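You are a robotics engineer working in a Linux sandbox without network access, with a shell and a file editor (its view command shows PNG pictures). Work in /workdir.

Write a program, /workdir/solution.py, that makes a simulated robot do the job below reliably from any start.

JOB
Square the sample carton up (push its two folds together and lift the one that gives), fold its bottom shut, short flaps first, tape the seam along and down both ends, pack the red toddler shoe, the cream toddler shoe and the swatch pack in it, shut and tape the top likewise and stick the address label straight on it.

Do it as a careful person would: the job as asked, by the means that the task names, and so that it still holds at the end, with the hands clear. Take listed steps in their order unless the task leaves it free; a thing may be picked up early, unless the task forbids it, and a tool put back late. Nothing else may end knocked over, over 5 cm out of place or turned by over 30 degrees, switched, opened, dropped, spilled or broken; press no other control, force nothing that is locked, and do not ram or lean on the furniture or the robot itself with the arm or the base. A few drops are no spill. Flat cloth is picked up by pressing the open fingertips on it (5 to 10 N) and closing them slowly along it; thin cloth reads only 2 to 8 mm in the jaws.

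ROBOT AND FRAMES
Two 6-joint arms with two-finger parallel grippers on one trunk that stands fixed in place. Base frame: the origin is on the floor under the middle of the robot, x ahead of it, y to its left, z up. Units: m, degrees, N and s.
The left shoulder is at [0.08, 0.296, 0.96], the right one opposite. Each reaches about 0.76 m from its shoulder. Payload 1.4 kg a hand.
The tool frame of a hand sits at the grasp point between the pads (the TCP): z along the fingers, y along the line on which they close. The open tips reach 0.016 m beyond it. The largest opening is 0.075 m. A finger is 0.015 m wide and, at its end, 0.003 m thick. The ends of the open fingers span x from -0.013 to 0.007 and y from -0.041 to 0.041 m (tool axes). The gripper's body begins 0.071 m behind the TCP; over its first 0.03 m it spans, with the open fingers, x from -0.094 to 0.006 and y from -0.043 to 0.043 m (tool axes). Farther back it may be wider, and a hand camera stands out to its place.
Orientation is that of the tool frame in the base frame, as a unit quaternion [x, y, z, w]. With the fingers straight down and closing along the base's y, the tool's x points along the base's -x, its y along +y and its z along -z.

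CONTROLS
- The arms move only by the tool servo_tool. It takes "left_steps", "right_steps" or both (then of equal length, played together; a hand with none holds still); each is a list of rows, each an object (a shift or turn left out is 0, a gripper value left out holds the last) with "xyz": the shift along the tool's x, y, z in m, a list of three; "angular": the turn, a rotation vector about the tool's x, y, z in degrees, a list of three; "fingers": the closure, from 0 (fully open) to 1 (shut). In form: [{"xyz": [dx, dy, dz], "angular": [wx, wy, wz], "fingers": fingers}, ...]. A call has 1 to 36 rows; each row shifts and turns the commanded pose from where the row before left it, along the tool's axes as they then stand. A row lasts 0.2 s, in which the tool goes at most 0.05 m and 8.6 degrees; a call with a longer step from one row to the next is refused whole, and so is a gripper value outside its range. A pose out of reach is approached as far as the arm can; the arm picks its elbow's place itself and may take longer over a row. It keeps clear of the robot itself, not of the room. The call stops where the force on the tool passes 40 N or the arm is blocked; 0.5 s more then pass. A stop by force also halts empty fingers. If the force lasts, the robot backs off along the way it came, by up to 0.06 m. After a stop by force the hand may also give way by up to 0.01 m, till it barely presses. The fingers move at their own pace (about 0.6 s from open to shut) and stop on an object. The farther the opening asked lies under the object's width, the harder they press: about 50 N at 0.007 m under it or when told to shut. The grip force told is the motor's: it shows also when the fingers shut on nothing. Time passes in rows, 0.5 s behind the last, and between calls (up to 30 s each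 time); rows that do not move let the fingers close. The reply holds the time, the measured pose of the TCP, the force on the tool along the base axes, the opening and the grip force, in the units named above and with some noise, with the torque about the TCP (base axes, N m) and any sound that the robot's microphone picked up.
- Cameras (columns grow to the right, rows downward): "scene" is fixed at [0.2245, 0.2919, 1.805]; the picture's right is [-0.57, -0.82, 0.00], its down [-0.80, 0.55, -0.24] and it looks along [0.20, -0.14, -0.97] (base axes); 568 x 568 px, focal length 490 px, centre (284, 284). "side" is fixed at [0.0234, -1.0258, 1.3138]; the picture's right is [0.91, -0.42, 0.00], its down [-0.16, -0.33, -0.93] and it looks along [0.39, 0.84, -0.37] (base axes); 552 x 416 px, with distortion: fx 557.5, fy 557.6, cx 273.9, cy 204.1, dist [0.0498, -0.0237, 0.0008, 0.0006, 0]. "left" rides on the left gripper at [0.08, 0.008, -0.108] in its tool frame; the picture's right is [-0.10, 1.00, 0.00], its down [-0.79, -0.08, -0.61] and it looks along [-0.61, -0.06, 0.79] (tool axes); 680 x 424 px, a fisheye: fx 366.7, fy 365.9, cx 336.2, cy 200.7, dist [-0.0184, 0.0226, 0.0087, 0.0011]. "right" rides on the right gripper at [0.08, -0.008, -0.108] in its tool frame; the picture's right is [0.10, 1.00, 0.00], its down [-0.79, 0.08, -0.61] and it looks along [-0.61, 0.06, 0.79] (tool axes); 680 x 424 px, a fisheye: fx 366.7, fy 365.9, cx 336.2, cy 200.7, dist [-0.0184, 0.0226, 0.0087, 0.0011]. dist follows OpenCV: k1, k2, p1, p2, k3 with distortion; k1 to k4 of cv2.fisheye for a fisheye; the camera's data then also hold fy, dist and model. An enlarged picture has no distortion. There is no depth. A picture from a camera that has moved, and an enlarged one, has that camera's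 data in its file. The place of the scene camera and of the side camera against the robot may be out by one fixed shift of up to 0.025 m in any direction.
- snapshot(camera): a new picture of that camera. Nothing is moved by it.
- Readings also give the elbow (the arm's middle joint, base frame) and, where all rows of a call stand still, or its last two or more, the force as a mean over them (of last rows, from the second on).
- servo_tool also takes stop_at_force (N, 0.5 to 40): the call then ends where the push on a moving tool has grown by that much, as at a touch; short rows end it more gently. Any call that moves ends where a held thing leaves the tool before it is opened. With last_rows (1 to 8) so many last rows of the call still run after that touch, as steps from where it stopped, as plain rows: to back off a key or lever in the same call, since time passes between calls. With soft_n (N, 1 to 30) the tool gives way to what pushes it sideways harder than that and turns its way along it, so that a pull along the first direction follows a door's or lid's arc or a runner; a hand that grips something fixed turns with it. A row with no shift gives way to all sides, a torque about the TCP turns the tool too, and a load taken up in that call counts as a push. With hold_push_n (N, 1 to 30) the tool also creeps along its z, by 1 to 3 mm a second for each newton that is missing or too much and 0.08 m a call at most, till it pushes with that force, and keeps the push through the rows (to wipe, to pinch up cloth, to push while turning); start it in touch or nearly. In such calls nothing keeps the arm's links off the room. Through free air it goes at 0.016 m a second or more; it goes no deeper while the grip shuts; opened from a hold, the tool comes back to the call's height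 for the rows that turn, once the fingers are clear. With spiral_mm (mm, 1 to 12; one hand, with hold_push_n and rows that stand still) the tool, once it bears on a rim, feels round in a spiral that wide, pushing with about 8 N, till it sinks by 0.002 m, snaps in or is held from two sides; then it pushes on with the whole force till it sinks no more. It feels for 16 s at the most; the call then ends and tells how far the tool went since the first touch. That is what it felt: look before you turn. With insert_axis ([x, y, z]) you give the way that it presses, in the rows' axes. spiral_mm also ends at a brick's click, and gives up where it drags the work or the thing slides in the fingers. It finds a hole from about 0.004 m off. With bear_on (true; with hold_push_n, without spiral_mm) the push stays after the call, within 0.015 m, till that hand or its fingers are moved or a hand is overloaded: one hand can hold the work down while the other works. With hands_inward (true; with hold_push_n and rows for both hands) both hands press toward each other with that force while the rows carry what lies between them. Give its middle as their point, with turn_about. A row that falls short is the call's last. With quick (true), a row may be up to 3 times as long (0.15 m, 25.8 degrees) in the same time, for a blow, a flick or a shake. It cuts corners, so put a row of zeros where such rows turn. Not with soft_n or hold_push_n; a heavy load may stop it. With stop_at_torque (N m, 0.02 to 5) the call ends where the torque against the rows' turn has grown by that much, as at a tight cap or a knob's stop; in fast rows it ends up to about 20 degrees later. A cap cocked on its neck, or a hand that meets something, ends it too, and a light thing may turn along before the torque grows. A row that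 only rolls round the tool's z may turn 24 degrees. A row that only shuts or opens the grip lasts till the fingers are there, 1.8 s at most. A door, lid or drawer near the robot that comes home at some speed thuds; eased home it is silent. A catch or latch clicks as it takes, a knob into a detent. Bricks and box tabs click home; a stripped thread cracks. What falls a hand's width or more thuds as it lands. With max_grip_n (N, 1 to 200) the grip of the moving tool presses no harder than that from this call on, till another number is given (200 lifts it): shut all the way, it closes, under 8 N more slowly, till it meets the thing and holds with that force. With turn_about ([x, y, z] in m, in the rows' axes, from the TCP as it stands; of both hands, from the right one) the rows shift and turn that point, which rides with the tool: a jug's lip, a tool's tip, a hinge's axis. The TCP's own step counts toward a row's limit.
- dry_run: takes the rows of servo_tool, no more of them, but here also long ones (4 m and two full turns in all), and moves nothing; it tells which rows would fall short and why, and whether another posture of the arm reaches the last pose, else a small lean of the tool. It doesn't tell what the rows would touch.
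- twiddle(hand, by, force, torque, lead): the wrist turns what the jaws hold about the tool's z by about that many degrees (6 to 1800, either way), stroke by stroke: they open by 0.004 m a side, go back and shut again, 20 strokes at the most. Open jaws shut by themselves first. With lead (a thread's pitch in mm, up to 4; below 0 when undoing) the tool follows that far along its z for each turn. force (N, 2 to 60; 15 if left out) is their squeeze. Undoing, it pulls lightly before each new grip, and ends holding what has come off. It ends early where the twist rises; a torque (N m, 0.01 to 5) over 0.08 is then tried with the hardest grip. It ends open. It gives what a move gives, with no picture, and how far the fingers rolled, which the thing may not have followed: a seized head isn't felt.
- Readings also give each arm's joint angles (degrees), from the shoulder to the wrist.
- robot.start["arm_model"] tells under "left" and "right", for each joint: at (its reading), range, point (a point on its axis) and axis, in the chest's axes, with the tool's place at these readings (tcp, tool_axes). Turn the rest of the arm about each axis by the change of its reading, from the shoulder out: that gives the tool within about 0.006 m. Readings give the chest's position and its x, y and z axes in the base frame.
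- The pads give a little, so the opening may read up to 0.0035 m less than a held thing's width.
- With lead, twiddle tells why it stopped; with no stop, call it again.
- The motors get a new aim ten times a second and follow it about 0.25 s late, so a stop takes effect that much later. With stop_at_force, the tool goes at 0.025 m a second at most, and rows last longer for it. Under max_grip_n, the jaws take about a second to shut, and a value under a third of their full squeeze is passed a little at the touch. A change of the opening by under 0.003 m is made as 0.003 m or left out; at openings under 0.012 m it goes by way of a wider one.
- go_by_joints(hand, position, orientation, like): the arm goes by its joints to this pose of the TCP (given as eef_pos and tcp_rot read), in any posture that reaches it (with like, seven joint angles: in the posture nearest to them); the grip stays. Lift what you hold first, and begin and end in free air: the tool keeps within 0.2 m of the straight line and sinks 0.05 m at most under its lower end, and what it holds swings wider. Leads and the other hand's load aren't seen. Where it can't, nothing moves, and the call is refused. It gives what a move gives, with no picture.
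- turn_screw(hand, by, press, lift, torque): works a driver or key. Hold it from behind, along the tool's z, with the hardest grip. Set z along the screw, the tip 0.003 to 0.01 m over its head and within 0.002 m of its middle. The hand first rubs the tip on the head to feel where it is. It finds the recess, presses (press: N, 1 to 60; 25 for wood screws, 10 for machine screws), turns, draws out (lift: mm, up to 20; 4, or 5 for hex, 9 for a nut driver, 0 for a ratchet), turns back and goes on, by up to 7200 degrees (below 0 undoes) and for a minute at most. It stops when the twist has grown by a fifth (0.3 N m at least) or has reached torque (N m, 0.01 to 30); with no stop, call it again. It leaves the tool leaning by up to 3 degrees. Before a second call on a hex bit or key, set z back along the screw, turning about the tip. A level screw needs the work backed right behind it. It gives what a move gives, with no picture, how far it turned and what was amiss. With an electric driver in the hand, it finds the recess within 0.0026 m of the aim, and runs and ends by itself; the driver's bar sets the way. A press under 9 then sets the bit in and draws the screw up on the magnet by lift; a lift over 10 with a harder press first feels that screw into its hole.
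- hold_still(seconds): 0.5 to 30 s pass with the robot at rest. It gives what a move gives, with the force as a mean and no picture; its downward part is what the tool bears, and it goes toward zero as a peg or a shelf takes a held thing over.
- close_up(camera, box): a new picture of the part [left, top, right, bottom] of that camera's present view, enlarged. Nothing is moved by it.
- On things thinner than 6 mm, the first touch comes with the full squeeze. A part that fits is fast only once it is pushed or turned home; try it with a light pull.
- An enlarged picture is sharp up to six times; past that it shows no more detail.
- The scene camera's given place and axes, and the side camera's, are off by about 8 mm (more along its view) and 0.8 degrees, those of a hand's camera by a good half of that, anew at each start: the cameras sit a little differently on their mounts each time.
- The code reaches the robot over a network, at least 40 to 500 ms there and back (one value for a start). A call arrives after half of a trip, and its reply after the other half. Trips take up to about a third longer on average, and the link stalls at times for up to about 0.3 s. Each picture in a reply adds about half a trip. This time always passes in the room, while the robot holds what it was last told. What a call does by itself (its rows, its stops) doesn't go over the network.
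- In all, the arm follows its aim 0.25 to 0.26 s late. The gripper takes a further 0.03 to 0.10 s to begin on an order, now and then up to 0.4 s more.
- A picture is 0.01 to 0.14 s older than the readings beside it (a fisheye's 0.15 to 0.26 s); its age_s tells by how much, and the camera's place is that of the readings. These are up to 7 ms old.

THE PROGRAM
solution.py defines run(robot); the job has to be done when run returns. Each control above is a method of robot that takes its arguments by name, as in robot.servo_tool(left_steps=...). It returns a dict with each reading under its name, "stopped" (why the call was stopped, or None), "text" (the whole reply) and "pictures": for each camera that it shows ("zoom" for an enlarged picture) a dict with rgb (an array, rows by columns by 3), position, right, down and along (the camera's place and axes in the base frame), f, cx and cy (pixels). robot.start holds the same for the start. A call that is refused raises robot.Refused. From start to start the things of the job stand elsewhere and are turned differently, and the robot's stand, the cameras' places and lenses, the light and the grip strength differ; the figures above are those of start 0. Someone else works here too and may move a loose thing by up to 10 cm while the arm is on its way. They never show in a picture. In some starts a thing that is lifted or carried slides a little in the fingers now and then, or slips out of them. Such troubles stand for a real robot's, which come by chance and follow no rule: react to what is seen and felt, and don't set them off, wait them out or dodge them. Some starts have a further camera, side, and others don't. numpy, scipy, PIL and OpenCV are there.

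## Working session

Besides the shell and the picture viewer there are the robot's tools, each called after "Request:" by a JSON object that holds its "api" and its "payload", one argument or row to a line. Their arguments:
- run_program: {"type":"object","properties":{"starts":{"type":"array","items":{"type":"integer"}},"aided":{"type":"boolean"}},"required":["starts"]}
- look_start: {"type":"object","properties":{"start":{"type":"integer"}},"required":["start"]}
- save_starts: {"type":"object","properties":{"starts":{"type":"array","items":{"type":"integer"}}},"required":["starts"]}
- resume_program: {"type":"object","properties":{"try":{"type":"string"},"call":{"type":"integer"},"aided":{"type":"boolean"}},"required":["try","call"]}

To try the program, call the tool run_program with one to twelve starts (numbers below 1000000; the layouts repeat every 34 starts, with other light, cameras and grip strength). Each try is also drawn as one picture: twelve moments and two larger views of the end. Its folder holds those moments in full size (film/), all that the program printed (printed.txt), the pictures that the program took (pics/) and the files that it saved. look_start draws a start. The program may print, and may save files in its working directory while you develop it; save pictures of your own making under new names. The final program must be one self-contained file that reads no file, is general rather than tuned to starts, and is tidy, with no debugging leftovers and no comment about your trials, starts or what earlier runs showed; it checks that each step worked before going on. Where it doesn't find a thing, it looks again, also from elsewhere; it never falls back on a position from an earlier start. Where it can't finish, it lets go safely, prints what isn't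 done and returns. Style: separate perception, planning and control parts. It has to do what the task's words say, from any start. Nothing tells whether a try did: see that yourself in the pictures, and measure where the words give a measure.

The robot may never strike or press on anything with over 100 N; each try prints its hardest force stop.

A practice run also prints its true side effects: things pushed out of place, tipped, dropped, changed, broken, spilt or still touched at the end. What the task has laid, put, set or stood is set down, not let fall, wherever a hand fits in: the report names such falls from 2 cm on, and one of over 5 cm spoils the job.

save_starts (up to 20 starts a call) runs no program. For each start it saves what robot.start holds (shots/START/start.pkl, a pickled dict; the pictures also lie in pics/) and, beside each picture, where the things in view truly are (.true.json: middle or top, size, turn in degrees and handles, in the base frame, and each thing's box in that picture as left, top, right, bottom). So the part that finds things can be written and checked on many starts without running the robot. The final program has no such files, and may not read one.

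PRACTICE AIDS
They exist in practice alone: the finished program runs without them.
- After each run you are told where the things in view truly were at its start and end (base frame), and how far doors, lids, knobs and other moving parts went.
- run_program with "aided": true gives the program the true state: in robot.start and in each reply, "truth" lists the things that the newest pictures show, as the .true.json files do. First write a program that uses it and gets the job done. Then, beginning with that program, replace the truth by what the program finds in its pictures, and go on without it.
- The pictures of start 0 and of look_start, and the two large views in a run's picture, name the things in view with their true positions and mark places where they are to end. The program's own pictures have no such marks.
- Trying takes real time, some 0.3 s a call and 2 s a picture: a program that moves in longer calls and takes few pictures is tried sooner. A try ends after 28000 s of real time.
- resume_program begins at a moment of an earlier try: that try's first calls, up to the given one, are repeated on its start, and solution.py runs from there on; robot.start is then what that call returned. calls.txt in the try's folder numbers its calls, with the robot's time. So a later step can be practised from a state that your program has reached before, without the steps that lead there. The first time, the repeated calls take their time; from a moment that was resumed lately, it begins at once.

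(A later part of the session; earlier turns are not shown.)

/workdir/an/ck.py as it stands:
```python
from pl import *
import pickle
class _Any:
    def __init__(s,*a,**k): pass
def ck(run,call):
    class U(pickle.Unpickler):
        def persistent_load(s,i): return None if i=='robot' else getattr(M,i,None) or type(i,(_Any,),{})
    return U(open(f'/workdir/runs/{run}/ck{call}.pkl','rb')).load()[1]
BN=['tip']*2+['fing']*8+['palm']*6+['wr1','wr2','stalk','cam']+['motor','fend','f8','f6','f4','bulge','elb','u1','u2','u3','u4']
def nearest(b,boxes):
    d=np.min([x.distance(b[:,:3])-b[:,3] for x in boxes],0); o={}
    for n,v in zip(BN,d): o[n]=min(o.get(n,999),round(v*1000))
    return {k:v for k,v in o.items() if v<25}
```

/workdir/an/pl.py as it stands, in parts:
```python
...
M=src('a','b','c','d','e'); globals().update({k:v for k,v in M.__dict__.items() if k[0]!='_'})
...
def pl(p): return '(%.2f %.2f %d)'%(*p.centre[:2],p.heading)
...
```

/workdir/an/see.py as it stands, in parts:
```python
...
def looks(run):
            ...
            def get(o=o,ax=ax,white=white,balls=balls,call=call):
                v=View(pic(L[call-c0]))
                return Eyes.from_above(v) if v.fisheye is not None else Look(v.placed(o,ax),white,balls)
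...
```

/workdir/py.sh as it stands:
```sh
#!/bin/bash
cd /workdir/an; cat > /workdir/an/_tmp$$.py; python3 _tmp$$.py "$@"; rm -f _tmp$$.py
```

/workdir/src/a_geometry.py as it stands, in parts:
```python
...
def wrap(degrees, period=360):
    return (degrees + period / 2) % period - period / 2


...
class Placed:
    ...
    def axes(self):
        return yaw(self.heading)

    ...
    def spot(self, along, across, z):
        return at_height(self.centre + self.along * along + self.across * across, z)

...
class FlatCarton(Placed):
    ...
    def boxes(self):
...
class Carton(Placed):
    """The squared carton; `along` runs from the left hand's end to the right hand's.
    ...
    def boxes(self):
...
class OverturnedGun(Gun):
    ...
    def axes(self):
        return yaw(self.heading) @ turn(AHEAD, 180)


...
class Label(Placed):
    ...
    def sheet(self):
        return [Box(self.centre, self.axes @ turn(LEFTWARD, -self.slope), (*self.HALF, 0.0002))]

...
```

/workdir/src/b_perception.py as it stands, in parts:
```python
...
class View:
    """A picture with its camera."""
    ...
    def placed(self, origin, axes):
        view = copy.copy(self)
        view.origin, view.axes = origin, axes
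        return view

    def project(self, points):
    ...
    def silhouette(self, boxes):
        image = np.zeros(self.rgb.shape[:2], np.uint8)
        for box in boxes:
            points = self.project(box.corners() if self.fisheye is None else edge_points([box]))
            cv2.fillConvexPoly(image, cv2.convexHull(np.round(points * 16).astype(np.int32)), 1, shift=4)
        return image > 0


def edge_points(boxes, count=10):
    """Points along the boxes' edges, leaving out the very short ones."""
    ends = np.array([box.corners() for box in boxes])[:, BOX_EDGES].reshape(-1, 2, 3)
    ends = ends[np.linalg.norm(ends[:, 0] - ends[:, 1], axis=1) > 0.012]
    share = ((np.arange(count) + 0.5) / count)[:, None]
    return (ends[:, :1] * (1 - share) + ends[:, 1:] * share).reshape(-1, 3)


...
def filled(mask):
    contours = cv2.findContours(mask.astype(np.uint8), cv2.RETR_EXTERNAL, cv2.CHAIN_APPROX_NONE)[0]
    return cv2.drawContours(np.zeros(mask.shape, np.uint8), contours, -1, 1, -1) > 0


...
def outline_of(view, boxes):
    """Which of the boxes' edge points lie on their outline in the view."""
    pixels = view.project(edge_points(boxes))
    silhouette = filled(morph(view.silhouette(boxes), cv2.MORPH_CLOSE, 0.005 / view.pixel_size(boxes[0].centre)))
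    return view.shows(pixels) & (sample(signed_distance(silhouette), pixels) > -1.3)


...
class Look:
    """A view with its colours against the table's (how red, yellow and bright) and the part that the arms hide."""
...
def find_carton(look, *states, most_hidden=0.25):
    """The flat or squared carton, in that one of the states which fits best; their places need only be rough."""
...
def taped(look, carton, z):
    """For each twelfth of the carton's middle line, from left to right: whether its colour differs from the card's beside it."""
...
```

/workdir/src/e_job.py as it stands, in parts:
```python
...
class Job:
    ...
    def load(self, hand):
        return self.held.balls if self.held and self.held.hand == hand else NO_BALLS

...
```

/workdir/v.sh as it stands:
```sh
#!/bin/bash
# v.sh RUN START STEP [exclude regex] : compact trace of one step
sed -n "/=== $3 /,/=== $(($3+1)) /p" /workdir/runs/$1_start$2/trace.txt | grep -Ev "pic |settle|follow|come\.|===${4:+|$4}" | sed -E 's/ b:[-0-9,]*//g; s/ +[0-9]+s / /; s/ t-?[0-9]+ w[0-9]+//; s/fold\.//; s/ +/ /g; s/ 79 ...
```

```bash
cd /workdir && cat src/b_perception.py | sed -n 1,330p
```

```text
# ======================================================================================================
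# PERCEPTION
# ======================================================================================================

BOX_EDGES = [(a, a + bit) for a in range(8) for bit in (1, 2, 4) if not a & bit]


class View:
    """A picture with its camera."""

    def __init__(self, picture):
        self.rgb = np.asarray(picture['rgb'], np.uint8)
        self.origin = np.array(picture['position'], float)
        self.axes = np.column_stack([picture['right'], picture['down'], picture['along']])
        self.focus = np.array([picture['f'], picture.get('fy', picture['f'])], float)
        self.middle = np.array([picture['cx'], picture['cy']], float) - 0.5
        self.fisheye = picture['dist'] if picture.get('model') == 'fisheye' else None

    def placed(self, origin, axes):
        view = copy.copy(self)
        view.origin, view.axes = origin, axes
        return view

    def project(self, points):
        local = (np.asarray(points) - self.origin) @ self.axes
        if self.fisheye is None:
            return self.middle + self.focus * local[..., :2] / local[..., 2:]
        radius = np.linalg.norm(local[..., :2], axis=-1, keepdims=True) + 1e-9
        angle = np.arctan2(radius, local[..., 2:]).clip(0, 1.4)
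        angle = angle * np.polyval([*self.fisheye[::-1], 1], angle ** 2)
        return self.middle + self.focus * local[..., :2] * angle / radius

    def on_level(self, pixels, z):
        """Where the rays through pixels of an undistorted picture meet the level z."""
        flat = (np.asarray(pixels, float) - self.middle) / self.focus
        rays = np.concatenate([flat, np.ones_like(flat[..., :1])], -1) @ self.axes.T
        return self.origin + rays * (z - self.origin[2]) / rays[..., 2:]

    def pixel_size(self, point):
        return np.linalg.norm(point - self.origin, axis=-1) / self.focus[0]

    def shows(self, pixels):
        return ((pixels > 3) & (pixels < np.array(self.rgb.shape[1::-1]) - 4)).all(-1)

    def silhouette(self, boxes):
        image = np.zeros(self.rgb.shape[:2], np.uint8)
        for box in boxes:
            points = self.project(box.corners() if self.fisheye is None else edge_points([box]))
            cv2.fillConvexPoly(image, cv2.convexHull(np.round(points * 16).astype(np.int32)), 1, shift=4)
        return image > 0


def edge_points(boxes, count=10):
    """Points along the boxes' edges, leaving out the very short ones."""
    ends = np.array([box.corners() for box in boxes])[:, BOX_EDGES].reshape(-1, 2, 3)
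    ends = ends[np.linalg.norm(ends[:, 0] - ends[:, 1], axis=1) > 0.012]
    share = ((np.arange(count) + 0.5) / count)[:, None]
    return (ends[:, :1] * (1 - share) + ends[:, 1:] * share).reshape(-1, 3)


def disc(radius):
    return cv2.getStructuringElement(cv2.MORPH_ELLIPSE, (2 * max(1, round(radius)) + 1,) * 2)


def morph(mask, operation, radius):
    return cv2.morphologyEx(mask.astype(np.uint8), operation, disc(radius)) > 0


def blobs(mask):
    """The connected parts of a mask with their holes filled, largest first."""
    contours = cv2.findContours(mask.astype(np.uint8), cv2.RETR_EXTERNAL, cv2.CHAIN_APPROX_NONE)[0]
    for contour in sorted(contours, key=cv2.contourArea, reverse=True):
        yield cv2.drawContours(np.zeros(mask.shape, np.uint8), [contour], 0, 1, -1) > 0


def filled(mask):
    contours = cv2.findContours(mask.astype(np.uint8), cv2.RETR_EXTERNAL, cv2.CHAIN_APPROX_NONE)[0]
    return cv2.drawContours(np.zeros(mask.shape, np.uint8), contours, -1, 1, -1) > 0


def hull(mask):
    corners = cv2.convexHull(np.argwhere(mask)[:, ::-1].astype(np.int32))
    return cv2.fillConvexPoly(np.zeros(mask.shape, np.uint8), corners, 1) > 0


def signed_distance(mask):
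    inside, outside = (cv2.distanceTransform(part.astype(np.uint8), cv2.DIST_L2, 5) for part in (mask, ~mask))
    return np.where(mask, 0.5 - inside, outside - 0.5).clip(-1000, 1000).astype(float)


def sample(image, pixels):
    return map_coordinates(image, np.moveaxis(pixels[..., ::-1], -1, 0), order=1, mode='nearest')


def outline_of(view, boxes):
    """Which of the boxes' edge points lie on their outline in the view."""
    pixels = view.project(edge_points(boxes))
    silhouette = filled(morph(view.silhouette(boxes), cv2.MORPH_CLOSE, 0.005 / view.pixel_size(boxes[0].centre)))
    return view.shows(pixels) & (sample(signed_distance(silhouette), pixels) > -1.3)


def table_white(view):
    """The table's colour in a view."""
    spots = np.stack(np.meshgrid(np.arange(0.3, 0.68, 0.01), np.arange(-0.5, 0.55, 0.01), [TABLE]), -1).reshape(-1, 3)
    pixels = view.project(spots)
    columns, rows = pixels[view.shows(pixels)].astype(int).T
    colours = view.rgb[rows, columns].astype(float)
    if len(colours) < 50:
        raise Trouble('the table is not in view')
    blue = colours[:, 2]
    low, high = np.percentile(blue[blue >= 0.68 * np.percentile(blue, 98)], (45, 80))
    return np.median(colours[(blue >= low) & (blue <= high)], axis=0)


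class Look:
    """A view with its colours against the table's (how red, yellow and bright) and the part that the arms hide."""

    def __init__(self, view, white, balls=()):
        self.view = view
        level = (cv2.GaussianBlur(view.rgb.astype(np.float32), (0, 0), 0.7) + 2) / (white + 2)
        self.red = np.log(level[..., 0] / level[..., 1])
        self.yellow = np.log(level[..., 1] / level[..., 2])
        self.bright = level[..., 1]
        warm = self.red + self.yellow
        self.brown = (warm > 0.27) & (self.red > 0.3 * self.yellow) & (self.red < 1.5 * self.yellow) & (self.bright > 0.045)
        self.card = self.brown & (warm < 0.85) & (self.bright > 0.2)
        self.reddish = (self.red > 0.35) & (self.yellow < 0.35 * self.red)
        self.blue = (self.yellow < -0.2) & (self.red < 0.05)
        self.dark = (self.bright < 0.45) & (np.abs(self.red) + np.abs(self.yellow) < 0.3) | (self.bright < 0.1)
        hidden = np.zeros(self.red.shape, np.uint8)
        for ball in balls:
            centre = np.clip(view.project(ball[:3]), -1e5, 1e5).astype(int)
            cv2.circle(hidden, tuple(centre.tolist()), int((ball[3] + 0.012) / view.pixel_size(ball[:3])), 1, -1)
        self.hidden = hidden > 0

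    def patches(self, mask, z, least=0.0):
        """Each connected part of a mask, with the rectangle that it covers on the level z: (part, place, length, width)."""
        for part in blobs(mask):
            contour = max(cv2.findContours(part.astype(np.uint8), cv2.RETR_EXTERNAL, cv2.CHAIN_APPROX_NONE)[0], key=len)
            points = self.view.on_level(contour[:, 0], z)[:, :2].astype(np.float32)
            if cv2.contourArea(points) < least:
                return
            centre, size, angle = cv2.minAreaRect(points * 1000)
            place = Placed(np.array([centre[0] / 1000, centre[1] / 1000, z]), angle + 90 * (size[1] > size[0]))
            yield part, place, max(size) / 1000, min(size) / 1000

    def clean(self, mask, specks=0.0, gaps=0.0):
        """A mask without specks and gaps up to these radii."""
        size = (self.view.origin[2] - TABLE - 0.05) / self.view.focus[0]
        if specks:
            mask = morph(mask, cv2.MORPH_OPEN, specks / size)
        return morph(mask, cv2.MORPH_CLOSE, gaps / size) if gaps else mask

    def at(self, image, points):
        return sample(image.astype(float), self.view.project(np.array(points)))

    def fit(self, mask, model, count, reach=0.012):
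        """Fits the outline of model(x), a list of boxes, to a mask; gives x and the share of the outline that agrees."""
        distance, x = signed_distance(mask), np.zeros(count + 1)
        size = self.view.pixel_size(model(x)[0].centre)
        for scale in (reach, reach / 3, 0.0015):
            outline = outline_of(self.view, model(x))
            seen = outline & (self.at(self.hidden, edge_points(model(x))) < 0.5)
            if seen.sum() <= 0.45 * outline.sum():
                return x, 0.0

            def misfit(x):
                """The last of x is how many mm the mask spills over the outline."""
                return (self.at(distance, edge_points(model(x))[seen]) * size + x[-1] / 1000) / scale

            x = least_squares(lambda x: np.r_[misfit(x), 0.02 * x, x[-1] * 0.001 / scale], x, loss='cauchy', max_nfev=15, ftol=1e-3).x
        agrees = np.abs(misfit(x)) < 2.2
        slopes = np.array([misfit(x + step) - misfit(x - step) for step in np.eye(count + 1)[:2] * 2])[:, agrees] * 1.5 / 4
        return x, float(agrees.mean()) * (np.linalg.eigvalsh(slopes @ slopes.T)[0] > 3 and abs(x[-1]) < 7)


def nudged(thing, x):
    """A thing shifted by x[0] and x[1] mm and turned by x[2] degrees."""
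    return thing.moved(x[0] / 1000, x[1] / 1000, x[2])


def in_reach(place):
    return 0.15 < place.centre[0] < 0.78 and abs(place.centre[1]) < 0.68


def find_flat_carton(look):
    mask = look.clean(look.card, 0.002, 0.005)
    for _, place, length, width in look.patches(look.clean(mask, 0.02), TABLE + 0.01, 0.05):
        if abs(length - 2 * FlatCarton.HALF) < 0.04 and abs(width - HEIGHT - 2 * FLAP) < 0.04:
            def slot_brightness(flat):
                return min(look.at(look.bright, [flat.spot(along, across, TABLE + 0.012) for across in (-0.11, -0.08, 0.08, 0.11)]).mean()
                           for along in WIDTH - flat.HALF + np.arange(-0.02, 0.02, 0.001))

            flat = min((FlatCarton(place.centre, wrap(place.heading + half) - 90) for half in (90, 270)), key=slot_brightness)
            x, agreement = look.fit(mask, lambda x: nudged(flat, x).boxes(), 3)
            if agreement > 0.6:
                return nudged(flat, x)
    return None


def find_carton(look, *states, most_hidden=0.25):
    """The flat or squared carton, in that one of the states which fits best; their places need only be rough."""
    colour = look.card if isinstance(states[0], FlatCarton) else look.brown
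    walled_in = look.clean(filled(look.clean(colour, gaps=0.005)), 0.02)
    mask = look.clean(look.clean(colour | walled_in, gaps=0.001), 0.002, 0.005)
    mask = np.any([part for part, *_ in look.patches(mask, TABLE, 0.003)] or [mask], axis=0)
    bulk = next(blobs(look.clean(next(blobs(mask), mask), 0.03)), None)
    if bulk is None:
        return None

    def middle(image):
        return look.view.on_level(np.argwhere(image).mean(0)[::-1], TABLE + 0.1) if image.any() else ZERO

    def limp(state):
        return isinstance(state, Carton) and state.lower == OPEN and state.upper != SHUT

    def fit(start):
        def varied(x):
            return replace(nudged(start, x), shear=start.shear + x[3]) if limp(start) else nudged(start, x)

        x, agreement = look.fit(mask, lambda x: varied(x).boxes(), 3 + limp(start))
        covered = look.view.silhouette(varied(x).boxes())
        likely = (agreement > 0.62 and look.hidden[filled(covered)].mean() < most_hidden
                  and (mask | look.dark | look.reddish)[covered & ~look.hidden].mean() > 0.88 and top_agrees(look, varied(x)))
        return agreement * likely, varied(x)

    def centred(state):
        return state.moved(*(middle(bulk) - middle(filled(look.view.silhouette(state.boxes()))))[:2])

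    fits = [fit(state) for state in states]
    starts = [centred(state) for state in states]
    starts += [centred(replace(state, shear=shear)) for state in states if limp(state) for shear in (0, -25) if abs(shear - state.shear) > 12]
    for turned in (0, 15, -15, 35, -35, 60, -60, 90):
        if max(agreement for agreement, _ in fits) > (0.85 if abs(turned) < 30 else 0):
            break
        fits += [fit(start.moved(0, 0, turned)) for start in starts if abs(turned) < 40 or not (limp(start) and start.lying)]
    agreement, carton = max(fits, key=lambda found: found[0])
    globals()['AGR'] = agreement
    return carton if agreement else None


def top_agrees(look, carton):
    """With one end shut, a lying carton has nearly the outline of a standing one; its top is plain, theirs taped or hollow."""
    if isinstance(carton, FlatCarton) or {carton.upper, carton.lower} != {OPEN, SHUT}:
        return True
    z = TABLE + (WIDTH + 2 * BOARD if carton.lying else HEIGHT + FLAP)
    spots = [carton.spot(along, across, z) for along in np.linspace(-0.11, 0.11, 23) for across in np.linspace(-0.075, 0.04, 6)]
    darker, brighter = np.percentile(look.at(look.bright, spots)[look.at(look.hidden, spots) < 0.5], (15, 85))
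    shaded, has_tape = darker < 0.45 * brighter, np.mean(taped(look, carton, z)) > 0.4
    if carton.lying:
        return not shaded and not has_tape
    return has_tape or carton.upper == OPEN


def taped(look, carton, z):
    """For each twelfth of the carton's middle line, from left to right: whether its colour differs from the card's beside it."""
    def colour(along, offsets):
        points = [carton.spot(along + step, offset, z) for step in (-0.003, 0, 0.003) for offset in offsets]
        return np.median([look.at(look.red, points), look.at(look.yellow, points)], axis=1)

    return [np.linalg.norm(colour(along, (-0.014, -0.008, 0.008, 0.014)) - colour(along, (-0.04, -0.034, 0.034, 0.04))) > 0.05
            for along in (np.arange(12) - 5.5) * LENGTH / 12]


def find_gun(look):
    parts = [patch for patch in look.patches(look.clean(look.reddish, 0.002), TABLE + 0.04, 0.001) if in_reach(patch[1])]
    hubs = [place for _, place, length, width in parts if 0.06 < width and length < 0.095]
    for (part, place, length, width), hub in itertools.product(parts, hubs):
        ahead, aside, _ = (hub.centre - place.centre) @ place.axes
        if 0.09 < length < 0.15 and width < 0.04 and 0.09 < abs(ahead) < 0.15 and 0.005 < abs(aside) < 0.045:
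            gun = (Gun if aside * ahead > 0 else OverturnedGun)(place.centre, wrap(place.heading + 180 * (ahead < 0)))
            gun = replace(gun, centre=gun.centre - gun.axes @ Gun.HANDLE)
            x, agreement = look.fit(part, lambda x: nudged(gun, x).handle(), 3, reach=0.006)
            if agreement > 0.6:
                return nudged(gun, x)
    return None


def heel_share(look, shoe, mask):
    return look.at(mask, [shoe.spot(-back, aside, TABLE + 0.03) for back in np.linspace(0.01, 0.055, 10) for aside in (-0.008, 0, 0.008)]).mean()


def as_shoe(look, mask, insole=None):
    """The part of a mask that has the size of a shoe and covers the insole, which shows at the heel's end."""
    for part, place, length, width in look.patches(mask, TABLE + 0.02, 0.0035):
        if 0.125 < length < 0.16 and 0.041 < width < 0.068 and in_reach(place) and (insole is None or part[insole].mean() > 0.8):
            points = look.view.on_level(np.argwhere(part)[:, ::-1], TABLE + 0.02)[:, :2]
            shoe = Shoe(place.centre, heading_of(np.linalg.eigh(np.cov(points.T))[1][:, 1]))
            shoe = replace(shoe, centre=shoe.centre + shoe.across * ((points.mean(0) - shoe.centre[:2]) @ shoe.across[:2]))
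            return max((shoe, shoe.moved(0, 0, 180)), key=lambda shoe: heel_share(look, shoe, ~look.reddish if insole is None else insole))
    return None


def find_red_shoe(look):
    """Its brown insole tells it from the gun's handle."""
    uppers = [hull(part) for part, *_ in look.patches(look.clean(look.reddish, gaps=0.004), TABLE + 0.02, 0.0015)]
    for mask in [look.reddish | look.brown, look.reddish | look.brown & look.clean(look.reddish, gaps=0.025), *uppers]:
        shoe = as_shoe(look, look.clean(look.clean(mask, gaps=0.004), 0.004))
        if shoe and heel_share(look, shoe, ~look.reddish) > 0.3:
            return shoe
    return None


def find_cream_shoe(look):
    """Its brown insole tells where it is; a little more yellow than the table, or a sharp edge, tells its outline."""
    yellow = cv2.GaussianBlur(look.yellow, (0, 0), 1.5)
    edge = np.abs(cv2.GaussianBlur(look.bright, (0, 0), 3) - look.bright)
    for insole, place, length, width in look.patches(look.clean(look.brown, 0.002, 0.002), TABLE + 0.025, 0.0005):
        rim = morph(insole, cv2.MORPH_DILATE, 0.008 / look.view.pixel_size(place.centre)) & ~insole
        if length < 0.095 and width < 0.045 and length > 1.6 * width and in_reach(place) and look.reddish[rim].mean() < 0.1:
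            table = np.median(look.at(yellow, place.centre + turn(UP, np.arange(0, 360, 10)) @ (0.07, 0, 0)))
            for step, sharp in itertools.product((0.04, 0.03, 0.055, 0.022), (0.06, 0.035)):
                shoe = as_shoe(look, look.clean(np.any(list(itertools.islice(blobs(look.clean(
                    (yellow > table + step) | (edge > sharp) | insole, gaps=0.002)), 12)), axis=0), 0.007), insole)
                if shoe:
                    return shoe
    return None


def find_swatch(look):
    """The pack is blue at both ends of its white band."""
    mask = look.clean(look.blue, 0.002)
    ends = [patch for patch in look.patches(mask, TABLE + Swatch.SIZE[2], 0.0003) if in_reach(patch[1]) and patch[2] < 0.09]
    for first, second in itertools.combinations_with_replacement(ends, 2):
        _, place, length, width = next(look.patches(hull(first[0] | second[0]), TABLE + Swatch.SIZE[2]))
        if abs(length - Swatch.SIZE[0]) < 0.012 and abs(width - Swatch.SIZE[1]) < 0.012:
            return Swatch(place.centre, place.heading)
    return None
```

```bash
cd /workdir && sed -n 330,502p src/b_perception.py; grep -n -B3 "does not cover" runs/056_start{69,70,76}/trace.txt | grep pic | cut -c1-80
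```

```text
def find_label_on_feeder(look):
    """The label is the bright tongue that reaches into the dark top of the feeder."""
    top = TABLE + Label.FEEDER_HEIGHT
    dark = look.clean(look.dark, 0.004)
    for part, place, length, width in look.patches(dark, top, 0.004):
        if not (length < 0.19 and width > 0.1 and in_reach(place)):
            continue
        for _, tongue, _, _ in look.patches(look.clean(hull(part) & ~part, 0.01), top, 0.004):
            labels = [Label(tongue.centre, wrap(tongue.heading + quarter)) for quarter in (0, 90, 180, 270)]
            label = min(labels, key=lambda label: look.at(part, [label.spot(out, aside, top) for out in (0.046, 0.051, 0.056)
                                                                 for aside in (-0.02, 0, 0.02)]).mean())
            label = replace(label, centre=label.spot(0.012, 0, top))
            free_end = look.view.silhouette([label.block((0.025, 0.1), (-0.07, 0.07), 0.074, 0.076)])
            shown = copy.copy(look)
            shown.hidden = look.hidden | free_end
            x, agreement = shown.fit(~part, lambda x: nudged(label, x).sheet(), 3, reach=0.006)
            if agreement > 0.75:
                return nudged(label, x)
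    return None


def find_label_over_carton(look, expected):
    white = (look.red + look.yellow < 0.18) & (look.bright > 0.5) & look.clean(look.brown, gaps=0.05)
    mask = look.clean(look.clean(white, gaps=0.004), 0.004)
    x, agreement = look.fit(mask, lambda x: nudged(expected, x).sheet(), 3)
    return nudged(expected, x) if agreement > 0.55 else None


def is_background(views):
    """Whether a point of the tool shows the table in a hand's first view and card in its second, rather than a held thing."""
    first, second = (cv2.getRectSubPix(view.rgb, (15, 9), view.project(point).tolist()).mean((0, 1)) + 4 for view, point in views)
    red, _, blue = second / first
    return first[2] > 0.5 * np.percentile(views[0][0].rgb[..., 2], 90) and blue < 0.6 and red > 1.2 * blue


def find_table_edge(look):
    """The table's front edge, as x = slope * y + offset."""
    xs, ys = np.arange(0.55, 0.1, -0.004), np.arange(-0.26, 0.1, 0.02)
    covered = look.clean((look.bright > 0.62) | look.brown | look.reddish, gaps=0.01)
    ends = np.array([xs[np.argmin(np.r_[look.at(covered, [(x, y, TABLE) for x in xs[:-1]]) > 0.5, False])] for y in ys])
    slope = np.median((ends[8:] - ends[:-8]) / (ys[8:] - ys[:-8]))
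    return slope, np.median(ends - slope * ys)


def find_fingertips(looks, camera):
    """The open fingertips in a hand's camera (placed in the tool frame): the top of what is dark in all of its looks."""
    fingers = morph(np.max([look.bright for look in looks], axis=0) < 0.42, cv2.MORPH_OPEN, 1)
    expected = camera.project(Calibration.FINGERTIPS)
    rows, columns = np.nonzero(np.any([part for part in itertools.islice(blobs(fingers), 2) if part[-60:].any()] or [fingers], axis=0))
    tips = []
    for column, _ in expected:
        near = np.abs(columns - column) < 70
        if not near.any():
            return None
        end = near & (rows < rows[near].min() + 3)
        tips.append((columns[end].mean(), rows[near].min() - 0.5))
    return np.array(tips) if np.abs(tips - expected).max() < 65 else None


class Calibration:
    """Finds the errors of the arms' readings and of the cameras' places from the flat carton's outline in many looks."""
    FINGERTIPS = np.array([[0.005, -0.039, 0.016], [0.005, 0.039, 0.016]])
    FLAT_SPREAD = [0.03, 0.03, 3]
    SCENE_SPREAD = [0.014] * 3 + [0.6] * 3 + [1]
    HAND_SPREAD = [0.8, 0.8, 0.8, 2.5, 2.5, 2.5] + [0.006] * 3 + [0.005, 0.005, 0.011] + [0.4] * 3 + [1]

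    def __init__(self, flat, scene_look, hand_looks):
        """hand_looks holds for each hand a list of (look, joint angles)."""
        self.start, self.scene_look, self.hand_looks = flat, scene_look, hand_looks
        self.spread = np.array(self.FLAT_SPREAD + self.SCENE_SPREAD + self.HAND_SPREAD * 2)
        self.cameras, self.tips = {}, {}
        for hand, looks in hand_looks.items():
            view, (tcp, axes, _, _) = looks[0][0].view, forward(hand, looks[0][1])
            self.cameras[hand] = view.placed(axes.T @ (view.origin - tcp), axes.T @ view.axes)
            self.tips[hand] = find_fingertips([look for look, _ in looks], self.cameras[hand])
        self.looks = [scene_look] + [look for hand in SIDE for look, _ in hand_looks[hand]]
        self._unpack(np.zeros(len(self.spread)))
        self.distances = [signed_distance(self._carton_mask(look)) for look in self.looks]

    def _carton_mask(self, look):
        expected = look.view.silhouette(self.start.boxes())
        mask = morph(morph(look.card, cv2.MORPH_OPEN, 3), cv2.MORPH_CLOSE, 5)
        return np.any([part for part in itertools.islice(blobs(mask), 4) if expected[part].mean() > 0.4] or [mask], axis=0)

    def _unpack(self, x):
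        flat, scene, *hands = np.split(x * self.spread, (3, 10, 26))
        self.flat = self.start.moved(*flat)
        self.scene_error = scene[:3], from_rotvec(scene[3:6])
        view = self.scene_look.view
        self.views = [view.placed(view.origin + scene[:3], self.scene_error[1] @ view.axes)]
        self.arm_error, self.mount_error, self.tip_misfit, self.spills = {}, {}, [], [scene[6]]
        for hand, values in zip(SIDE, hands):
            offsets, shift, slide, twist, spill = np.split(values, (6, 9, 12, 15))
            self.spills += [*spill] * len(self.hand_looks[hand])
            self.arm_error[hand] = offsets, shift
            camera = self.cameras[hand]
            camera = camera.placed(camera.origin + camera.axes @ slide, camera.axes @ from_rotvec(twist))
            self.mount_error[hand] = camera.origin - self.cameras[hand].origin, camera.axes @ self.cameras[hand].axes.T
            tcps, frames, _, _ = forward(hand, np.array([joints for _, joints in self.hand_looks[hand]]) + offsets)
            self.views += [camera.placed(tcp + shift + axes @ camera.origin, axes @ camera.axes) for tcp, axes in zip(tcps, frames)]
            if self.tips[hand] is not None:
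                self.tip_misfit.append((camera.project(self.FINGERTIPS) - self.tips[hand]).ravel() / 3)

    def solve(self):
        """Sets flat, scene_error, arm_error and mount_error; gives the share of all outlines that agrees."""
        x = np.zeros(len(self.spread))
        covers = [signed_distance(morph(look.dark, cv2.MORPH_OPEN, 5) | look.hidden) for look in self.looks]
        for scale in (40, 20, 8, 3, 1.5):
            points = edge_points(self.flat.boxes())
            chosen = [outline_of(view, self.flat.boxes()) & (sample(cover, view.project(points)) > min(scale, 15) + 3)
                      for view, cover in zip(self.views, covers)]

            def misfit(x):
                self._unpack(x)
                points = edge_points(self.flat.boxes())
                return np.concatenate([sample(distance, view.project(points[seen])) + spill
                                       for view, distance, spill, seen in zip(self.views, self.distances, self.spills, chosen)])

            def residuals(x):
                off = misfit(x)
                return np.concatenate([0.25 * off / np.sqrt(1 + (off / scale) ** 2) / max(1, scale / 4), *self.tip_misfit, x])

            x = least_squares(residuals, x, max_nfev=8, ftol=2e-3).x
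            off = misfit(x)
        return float(np.mean(np.abs(off) < 2.5))


class Eyes:
    """Takes the pictures, with the measured errors of the cameras' places taken out."""

    def __init__(self, robot):
        self.robot = robot
        self.scene = View(robot.start['pictures']['scene'])
        self.white = table_white(self.scene)
        self.scene_error = ZERO, EYE
        self.mount_error = {hand: (ZERO, EYE) for hand in SIDE}

    def overview(self, balls):
        self.scene = View(self.robot.snapshot(camera='scene')['pictures']['scene'])
        self.white = table_white(self.scene)
        return Look(self._righted(self.scene), self.white, balls)

    def zoom(self, centre, radius, balls):
        view = self._righted(self.scene)
        middle, half = view.project(centre), radius / view.pixel_size(centre)
        size = np.array(view.rgb.shape[1::-1])
        box = np.r_[np.clip(middle - half, 0, size - 20), np.clip(middle + half, 20, size)].round().astype(int)
        return Look(self._righted(View(self.robot.close_up(camera='scene', box=box.tolist())['pictures']['zoom'])), self.white, balls)

    def as_read(self, hand):
        """A hand camera's look, from where the readings put it."""
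        view = View(self.robot.snapshot(camera=hand)['pictures'][hand])
        return Look(view, table_white(view))

    def hand_view(self, hand, pose, read_pose):
        (tcp, axes), (read_tcp, read_axes), (slide, twist) = pose, read_pose, self.mount_error[hand]
        view = View(self.robot.snapshot(camera=hand)['pictures'][hand])
        return view.placed(tcp + axes @ (read_axes.T @ (view.origin - read_tcp) + slide), axes @ twist @ read_axes.T @ view.axes)

    @staticmethod
    def from_above(view):
        """A hand camera's look, redrawn as if that camera looked straight down."""
        down = View(dict(rgb=view.rgb, position=view.origin, right=-LEFTWARD, down=-AHEAD, along=-UP, f=420, cx=360, cy=360))
        pixels = view.project(down.on_level(np.indices((720, 720)).T, TABLE))
        down.rgb = cv2.remap(view.rgb, pixels.astype(np.float32), None, cv2.INTER_LINEAR)
        return Look(down, table_white(view))

    def _righted(self, view):
        shift, twist = self.scene_error
        return view.placed(view.origin + shift, twist @ view.axes)
runs/056_start69/trace.txt-159-   pic 137 close_up scene
runs/056_start69/trace.txt-213-   pic 185 close_up scene
runs/056_start69/trace.txt-269-   pic 235 close_up scene
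runs/056_start69/trace.txt-325-   pic 286 close_up scene
runs/056_start70/trace.txt-179-   pic 155 close_up scene
runs/056_start70/trace.txt-235-   pic 205 close_up scene
runs/056_start70/trace.txt-290-   pic 254 close_up scene
runs/056_start76/trace.txt-144-   pic 123 close_up scene
```

```bash
cd /workdir && cat an/see.py | cut -c1-220 | head -30; ./py.sh <<'E'
from ck import *
ims=[]
for run,c in (('056_start69',137),('056_start70',155),('056_start76',123)):
    L=load(run); recs=[]
    f=open(f'/workdir/runs/{run}/see.pkl','rb')
    while 1:
        try: recs.append(pickle.load(f))
        except: break
    r=[r for r in recs if r[0]=='carton' and r[5]<=c][-1]
    k=Carton(**r[7][1]); p=pic(L[c]) if L[c][2].get('pictures') else None
    for cc in range(c-1,c+3):
        if L[cc][2].get('pictures'): p=pic(L[cc]); last=cc
    v=View(p); v0=View(pic(L[r[5]])); v=v.placed(r[1],r[2]@v0.axes.T@v.axes); lk=Look(v,r[3],r[4])
    print(run,last,r[5],[int(t) for t in taped(lk,k,k.top)])
    im=v.rgb.copy()
    for a in (-.11,.11):
        for o in (-.04,-.014,.014,.04): cv2.circle(im,tuple(v.project(k.spot(a,o,k.top)).round().astype(int).tolist()),2,(0,255,0),-1)
    ims.append(im)
sheet(ims,3,(420,420))
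E
```

```text
"""replay recorded finder calls: see.py RUNGLOB name [-v]"""
from pl import *
import glob
F={'gun':find_gun,'label':find_label_on_feeder,'red shoe':find_red_shoe,'cream shoe':find_cream_shoe,'swatch pack':find_swatch,'carton':find_carton,'label over':find_label_over_carton}
def mk(d): return d and getattr(M,d[0])(**d[1])
def looks(run):
    L=load(run); c0=L[0][1].get('call',0)
    with open(f'/workdir/runs/{run}/see.pkl','rb') as f:
        while True:
            try: name,o,ax,white,balls,call,args,fo,t=pickle.load(f)
            except Exception: return
            def get(o=o,ax=ax,white=white,balls=balls,call=call):
                v=View(pic(L[call-c0]))
                return Eyes.from_above(v) if v.fisheye is not None else Look(v.placed(o,ax),white,balls)
            yield name,call,get,args,mk(fo),mk(t)
def one(run):
    out=[]
    for name,call,get,args,fo,t in looks(run):
        if name!=sys.argv[2]: continue
        lk=get(); f=F[name](lk,*map(mk,args)); vis=t and lk.view.shows(lk.view.project(t.centre))
        e=f and t and (round(np.linalg.norm((f.centre-t.centre)[:2])*1000),round(wrap(f.heading-t.heading,180)))
        if f and (not t or e[0]>12 or abs(e[1])>7) or bool(f)!=bool(fo) or vis and not f: out.append('%d:%s(was %d)'%(call,e,bool(fo)))
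        elif f: out.append('.')
    return run+' '+' '.join(out)
if __name__=='__main__': pmap(one,[d.split('/')[-2] for d in sorted(glob.glob(f'/workdir/runs/{sys.argv[1]}_start*/see.pkl'))])
056_start69 137 137 [1, 1, 1, 1, 1, 1, 1, 0, 0, 1, 1, 1]
056_start70 155 155 [1, 1, 1, 1, 1, 1, 1, 1, 0, 0, 0, 0]
056_start76 123 123 [1, 1, 1, 1, 1, 1, 1, 1, 0, 0, 1, 1]
```

View /workdir/pics/a.png

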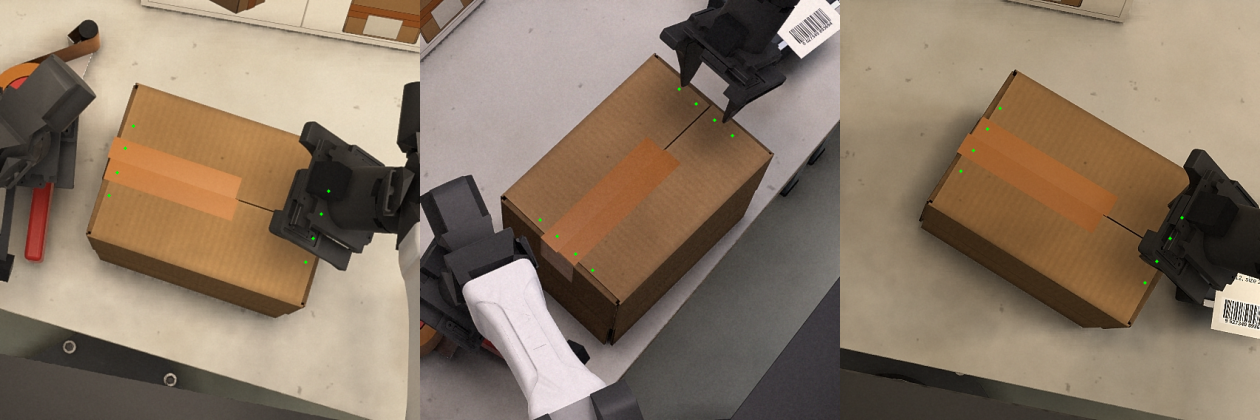

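```bash
cd /workdir && W=130 ./v.sh 056 74 4; sed -n '/=== 5 /,$p' runs/056_start74/trace.txt | grep -v "pic " | sed -E 's/ +/ /g' | cut -c1-170 | head -32
```

```text
 PLAN strain 0.05
115 WORK l[3 -3 2]f7 r[12 4 2]f7 c[398 -42 876] h-95 t:-,0,0,3 
117 WORK.EASE l[-3 -1 -5] r[4 2 3] c[397 -42 876] h-95 t:-,0,0,2 
118 WORK.GO l[-2 0 -6] r[2 1 1] 
 SEE carton 0.7s [398 -8] -90.4 err [1 35] 4.8 shear 19 BAD
=== 5 tape the bottom (call 119, real 294s)
120 332s follow.travel.stand_aside l[1 2 2] c[397 -42 876] h-95 t-89 w88 b:99,94,53,53 t:0,0,-,2 
 SEE gun [406 175] 5.5 err [0 2] -0.5 
122 339s follow.travel.come l[1 -1 0] r[4 -5 -3] c[392 -64 882] h-90 t-87 w87 b:98,94,53,80 t:0,0,-,- 
123 341s come.handle l[1 0 -2] r[4 -2 -27] c[393 -57 876] h-90 t-89 w87 b:98,94,52,90 t:0,0,-,- 
124 342s settle.come.handle r[4 -2 -26] c[394 -57 876] h-90 t-89 w88 b:98,94,52,90 t:0,0,-,- 
125 344s settle.come.handle r[5 -3 -21] c[394 -56 876] h-90 t-89 w88 b:98,97,52,90 t:0,0,-,- 
126 346s handle.SQUEEZE l[0 10 -6]f7 r[-11 -23 -22]f7 c[408 -21 876] h-91 t-89 w89 b:99,104,52,91 t:0,0,-,- 
127 349s handle.WORK l[5 -6 -6]f7 r[-2 -40 -24]f7 c[440 -37 874] h-92 t-88 w90 b:104,104,52,91 t:0,2,-,- 
128 351s handle.EASE l[2 -3 -1] r[-3 -40 -24] c[440 -49 884] h-92 t-84 w90 b:105,104,52,91 t:0,2,-,- 
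129 353s handle.GO l[0 0 2] r[2 -12 17] c[436 -87 906] h-92 t-71 w90 b:105,104,52,91 t:0,2,-,- 
 SEE carton 1.8s [432 -69] -92.8 err [-3 19] -0.1 shear -11 BAD
131 358s follow.travel.come l[0 1 -3] r[0 8 30] c[406 -140 864] h-1 t0 w87 b:96,94,51,54 t:0,-,-,6 
132 360s come.handle l[1 -1 -2] r[-3 16 14] c[406 -138 864] h18 t0 w87 b:96,94,51,52 t:0,-,-,6 
133 361s settle.come.handle l[0 -1 -2] r[-2 9 12] c[405 -132 864] h4 t0 w87 b:96,94,51,52 t:0,-,-,6 
134 362s settle.come.handle r[-2 7 9] c[404 -130 865] h-14 t-1 w87 b:96,94,50,52 t:0,-,-,6 
135 364s handle.SQUEEZE l[1 7 -1]f6 r[5 -6 5]f6 c[398 -104 865] h-21 t-1 w87 b:96,94,50,53 t:0,-,0,9 
136 368s handle.WORK l[3 9 -2]f7 r[9 -7 -3]f7 c[407 -81 869] h-40 t-3 w87 b:96,92,47,56 t:0,-,0,9 
137 369s handle.EASE l[1 1 5] r[5 1 1] c[407 -85 863] h13 t0 w87 b:96,92,47,53 t:0,-,0,6 
138 371s handle.GO l[0 -3 5] r[3 0 5] c[407 -85 863] h13 t0 w87 b:96,92,47,53 t:0,-,0,6 
 SEE carton 3.2s NONE 
140 380s follow.travel.stand_aside l[1 4 -1] r[0 -1 1] b:96,-,47,- t:-,-,-,- 
 SEE carton 3.1s NONE 
142 386s follow.travel.stand_aside l[2 -3 2] r[1 2 4] b:-,-,-,- t:-,-,-,- 
 SEE carton 3.1s NONE 
!! Trying again: the carton is not as it should be.
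144 391s draw_back.let_go.ready l[0 0 0] r[0 0 2] b:-,-,-,- t:-,-,-,- 
145 394s follow.travel.stand_aside l[-3 3 2] r[3 -3 0] b:-,-,47,- t:-,-,-,- 
 SEE carton 2.9s NONE 
147 401s follow.travel.stand_aside l[1 0 2] r[0 2 2] b:96,-,47,- t:-,-,-,- 
 SEE carton 2.9s NONE 
149 407s follow.travel.stand_aside l[5 -3 0] r[0 2 1] b:-,-,-,- t:-,-,-,- 
```

```bash
cd /workdir && cat > an/ov.py <<'E'
"""overlay: ov.py RUN:call ... draws found (green) and true (red) cartons"""
from see import *
ims=[]
for a in sys.argv[1:]:
    run,cs=a.split(':'); cs=[int(c) for c in cs.split(',')]
    for name,call,get,args,fo,t in looks(run):
        if call in cs and name=='carton':
            lk=get(); im=lk.view.rgb.copy(); im[lk.hidden]=im[lk.hidden]*.7+np.array([0,0,60]); f=find_carton(lk,*map(mk,args))
            print(run,call,f and (pl(f),f.shear,f.upper),'%.2f'%M.AGR,t and pl(t))
            for k,col in ((f,(0,255,0)),(t and replace(t,shear=0.) if isinstance(t,Carton) else t,(255,0,0))):
                if k:
                    for p in lk.view.project(edge_points(k.boxes())[outline_of(lk.view,k.boxes())]): cv2.circle(im,tuple(p.round().astype(int).tolist()),2,col,-1)
            ims.append(im)
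sheet(ims,min(3,len(ims)),(420,420))
E
cd an && python3 ov.py 056_start74:119,130
```

```text
056_start74 119 ('(0.40 -0.01 -90)', np.float64(18.61596791969417), (90, 50, 50)) 0.63 (0.40 -0.04 -95)
056_start74 130 ('(0.43 -0.07 -92)', np.float64(-10.552540981361446), (90, 50, 50)) 0.76 (0.44 -0.09 -92)
```

View /workdir/pics/a.png

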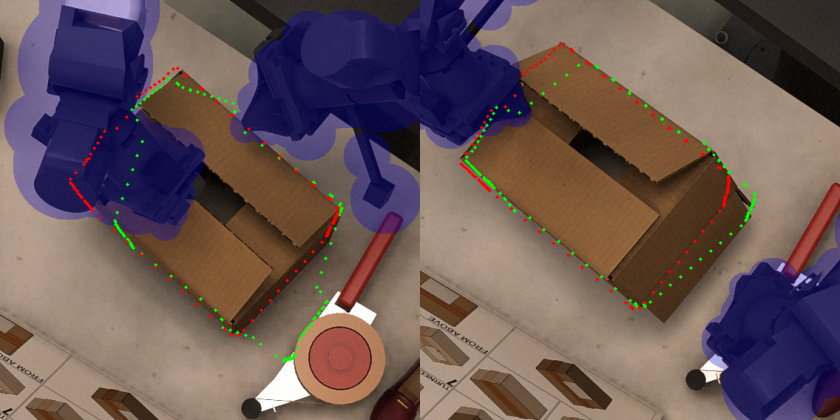

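```bash
cd /workdir && cat > an/cs.py <<'E'
from see import *
def st(run):
    out=[]
    for name,call,get,args,fo,t in looks(run):
        if name!='carton' or not t: continue
        lk=get(); A=list(map(mk,args)); f=find_carton(lk,*A)
        if f: out.append((run[2:],call,M.AGR,lk.hidden[filled(lk.view.silhouette(f.boxes()))].mean(),(f.centre-t.centre)[:2]*1000,wrap(f.heading-t.heading,180),np.linalg.norm((f.centre-A[0].centre)[:2])*1000,f.heading-A[0].heading,getattr(f,'shear',0)-getattr(A[0],'shear',0),getattr(f,'upper',0),getattr(f,'lying',0)))
    m=np.median([o[4] for o in out],0)
    return [(*o[:4],np.linalg.norm(o[4]-m),*o[5:]) for o in out]
import multiprocessing as mp
R=sum(mp.Pool(2).map(st,[d.split('/')[-2] for d in sorted(glob.glob(f'/workdir/runs/{sys.argv[1]}_start*/see.pkl'))]),[])
pickle.dump(R,open('/tmp/cs.pkl','wb'))
X=np.array([r[2:9] for r in R],float); print(len(R))
for lo,hi in ((.6,.7),(.7,.8),(.8,.9),(.9,1.01)):
  for a,b in ((0,.03),(.03,.12),(.12,1)):
    m=(X[:,0]>=lo)&(X[:,0]<hi)&(X[:,1]>=a)&(X[:,1]<b)
    if m.any(): print(lo,a,m.sum(),np.percentile(X[m,2],(50,90,100)).round(),np.percentile(abs(X[m,3]),(50,90,100)).round(1))
for r in R:
    if r[4]>8 or abs(r[5])>3: print(r[0],r[1],'%.2f h%.2f e%d %.0f dev %d %d sh%d'%r[2:9],*r[9:])
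E
cd an && time python3 cs.py 056
```

```text
139
0.6 0.12 1 [29. 29. 29.] [4.8 4.8 4.8]
0.7 0 1 [13. 13. 13.] [0.1 0.1 0.1]
0.7 0.12 1 [7. 7. 7.] [3.8 3.8 3.8]
0.8 0 4 [0. 1. 1.] [0.1 0.5 0.7]
0.8 0.03 3 [1. 2. 2.] [0.4 0.5 0.5]
0.8 0.12 1 [1. 1. 1.] [0.6 0.6 0.6]
0.9 0 84 [1. 2. 2.] [0.4 0.7 1.3]
0.9 0.03 27 [1. 2. 8.] [0.3 0.8 1.8]
0.9 0.12 17 [1. 4. 4.] [0.3 0.8 1. ]
6_start74 119 0.63 h0.21 e29 5 dev 31 -1 sh21 (90, 50, 50) False
6_start74 130 0.76 h0.02 e13 -0 dev 28 -1 sh-29 (90, 50, 50) False
6_start75 256 0.70 h0.15 e6 -4 dev 8 -5 sh0 (90, 90, 90) False
real	1m6.693s
user	1m59.487s
sys	0m0.416s
```

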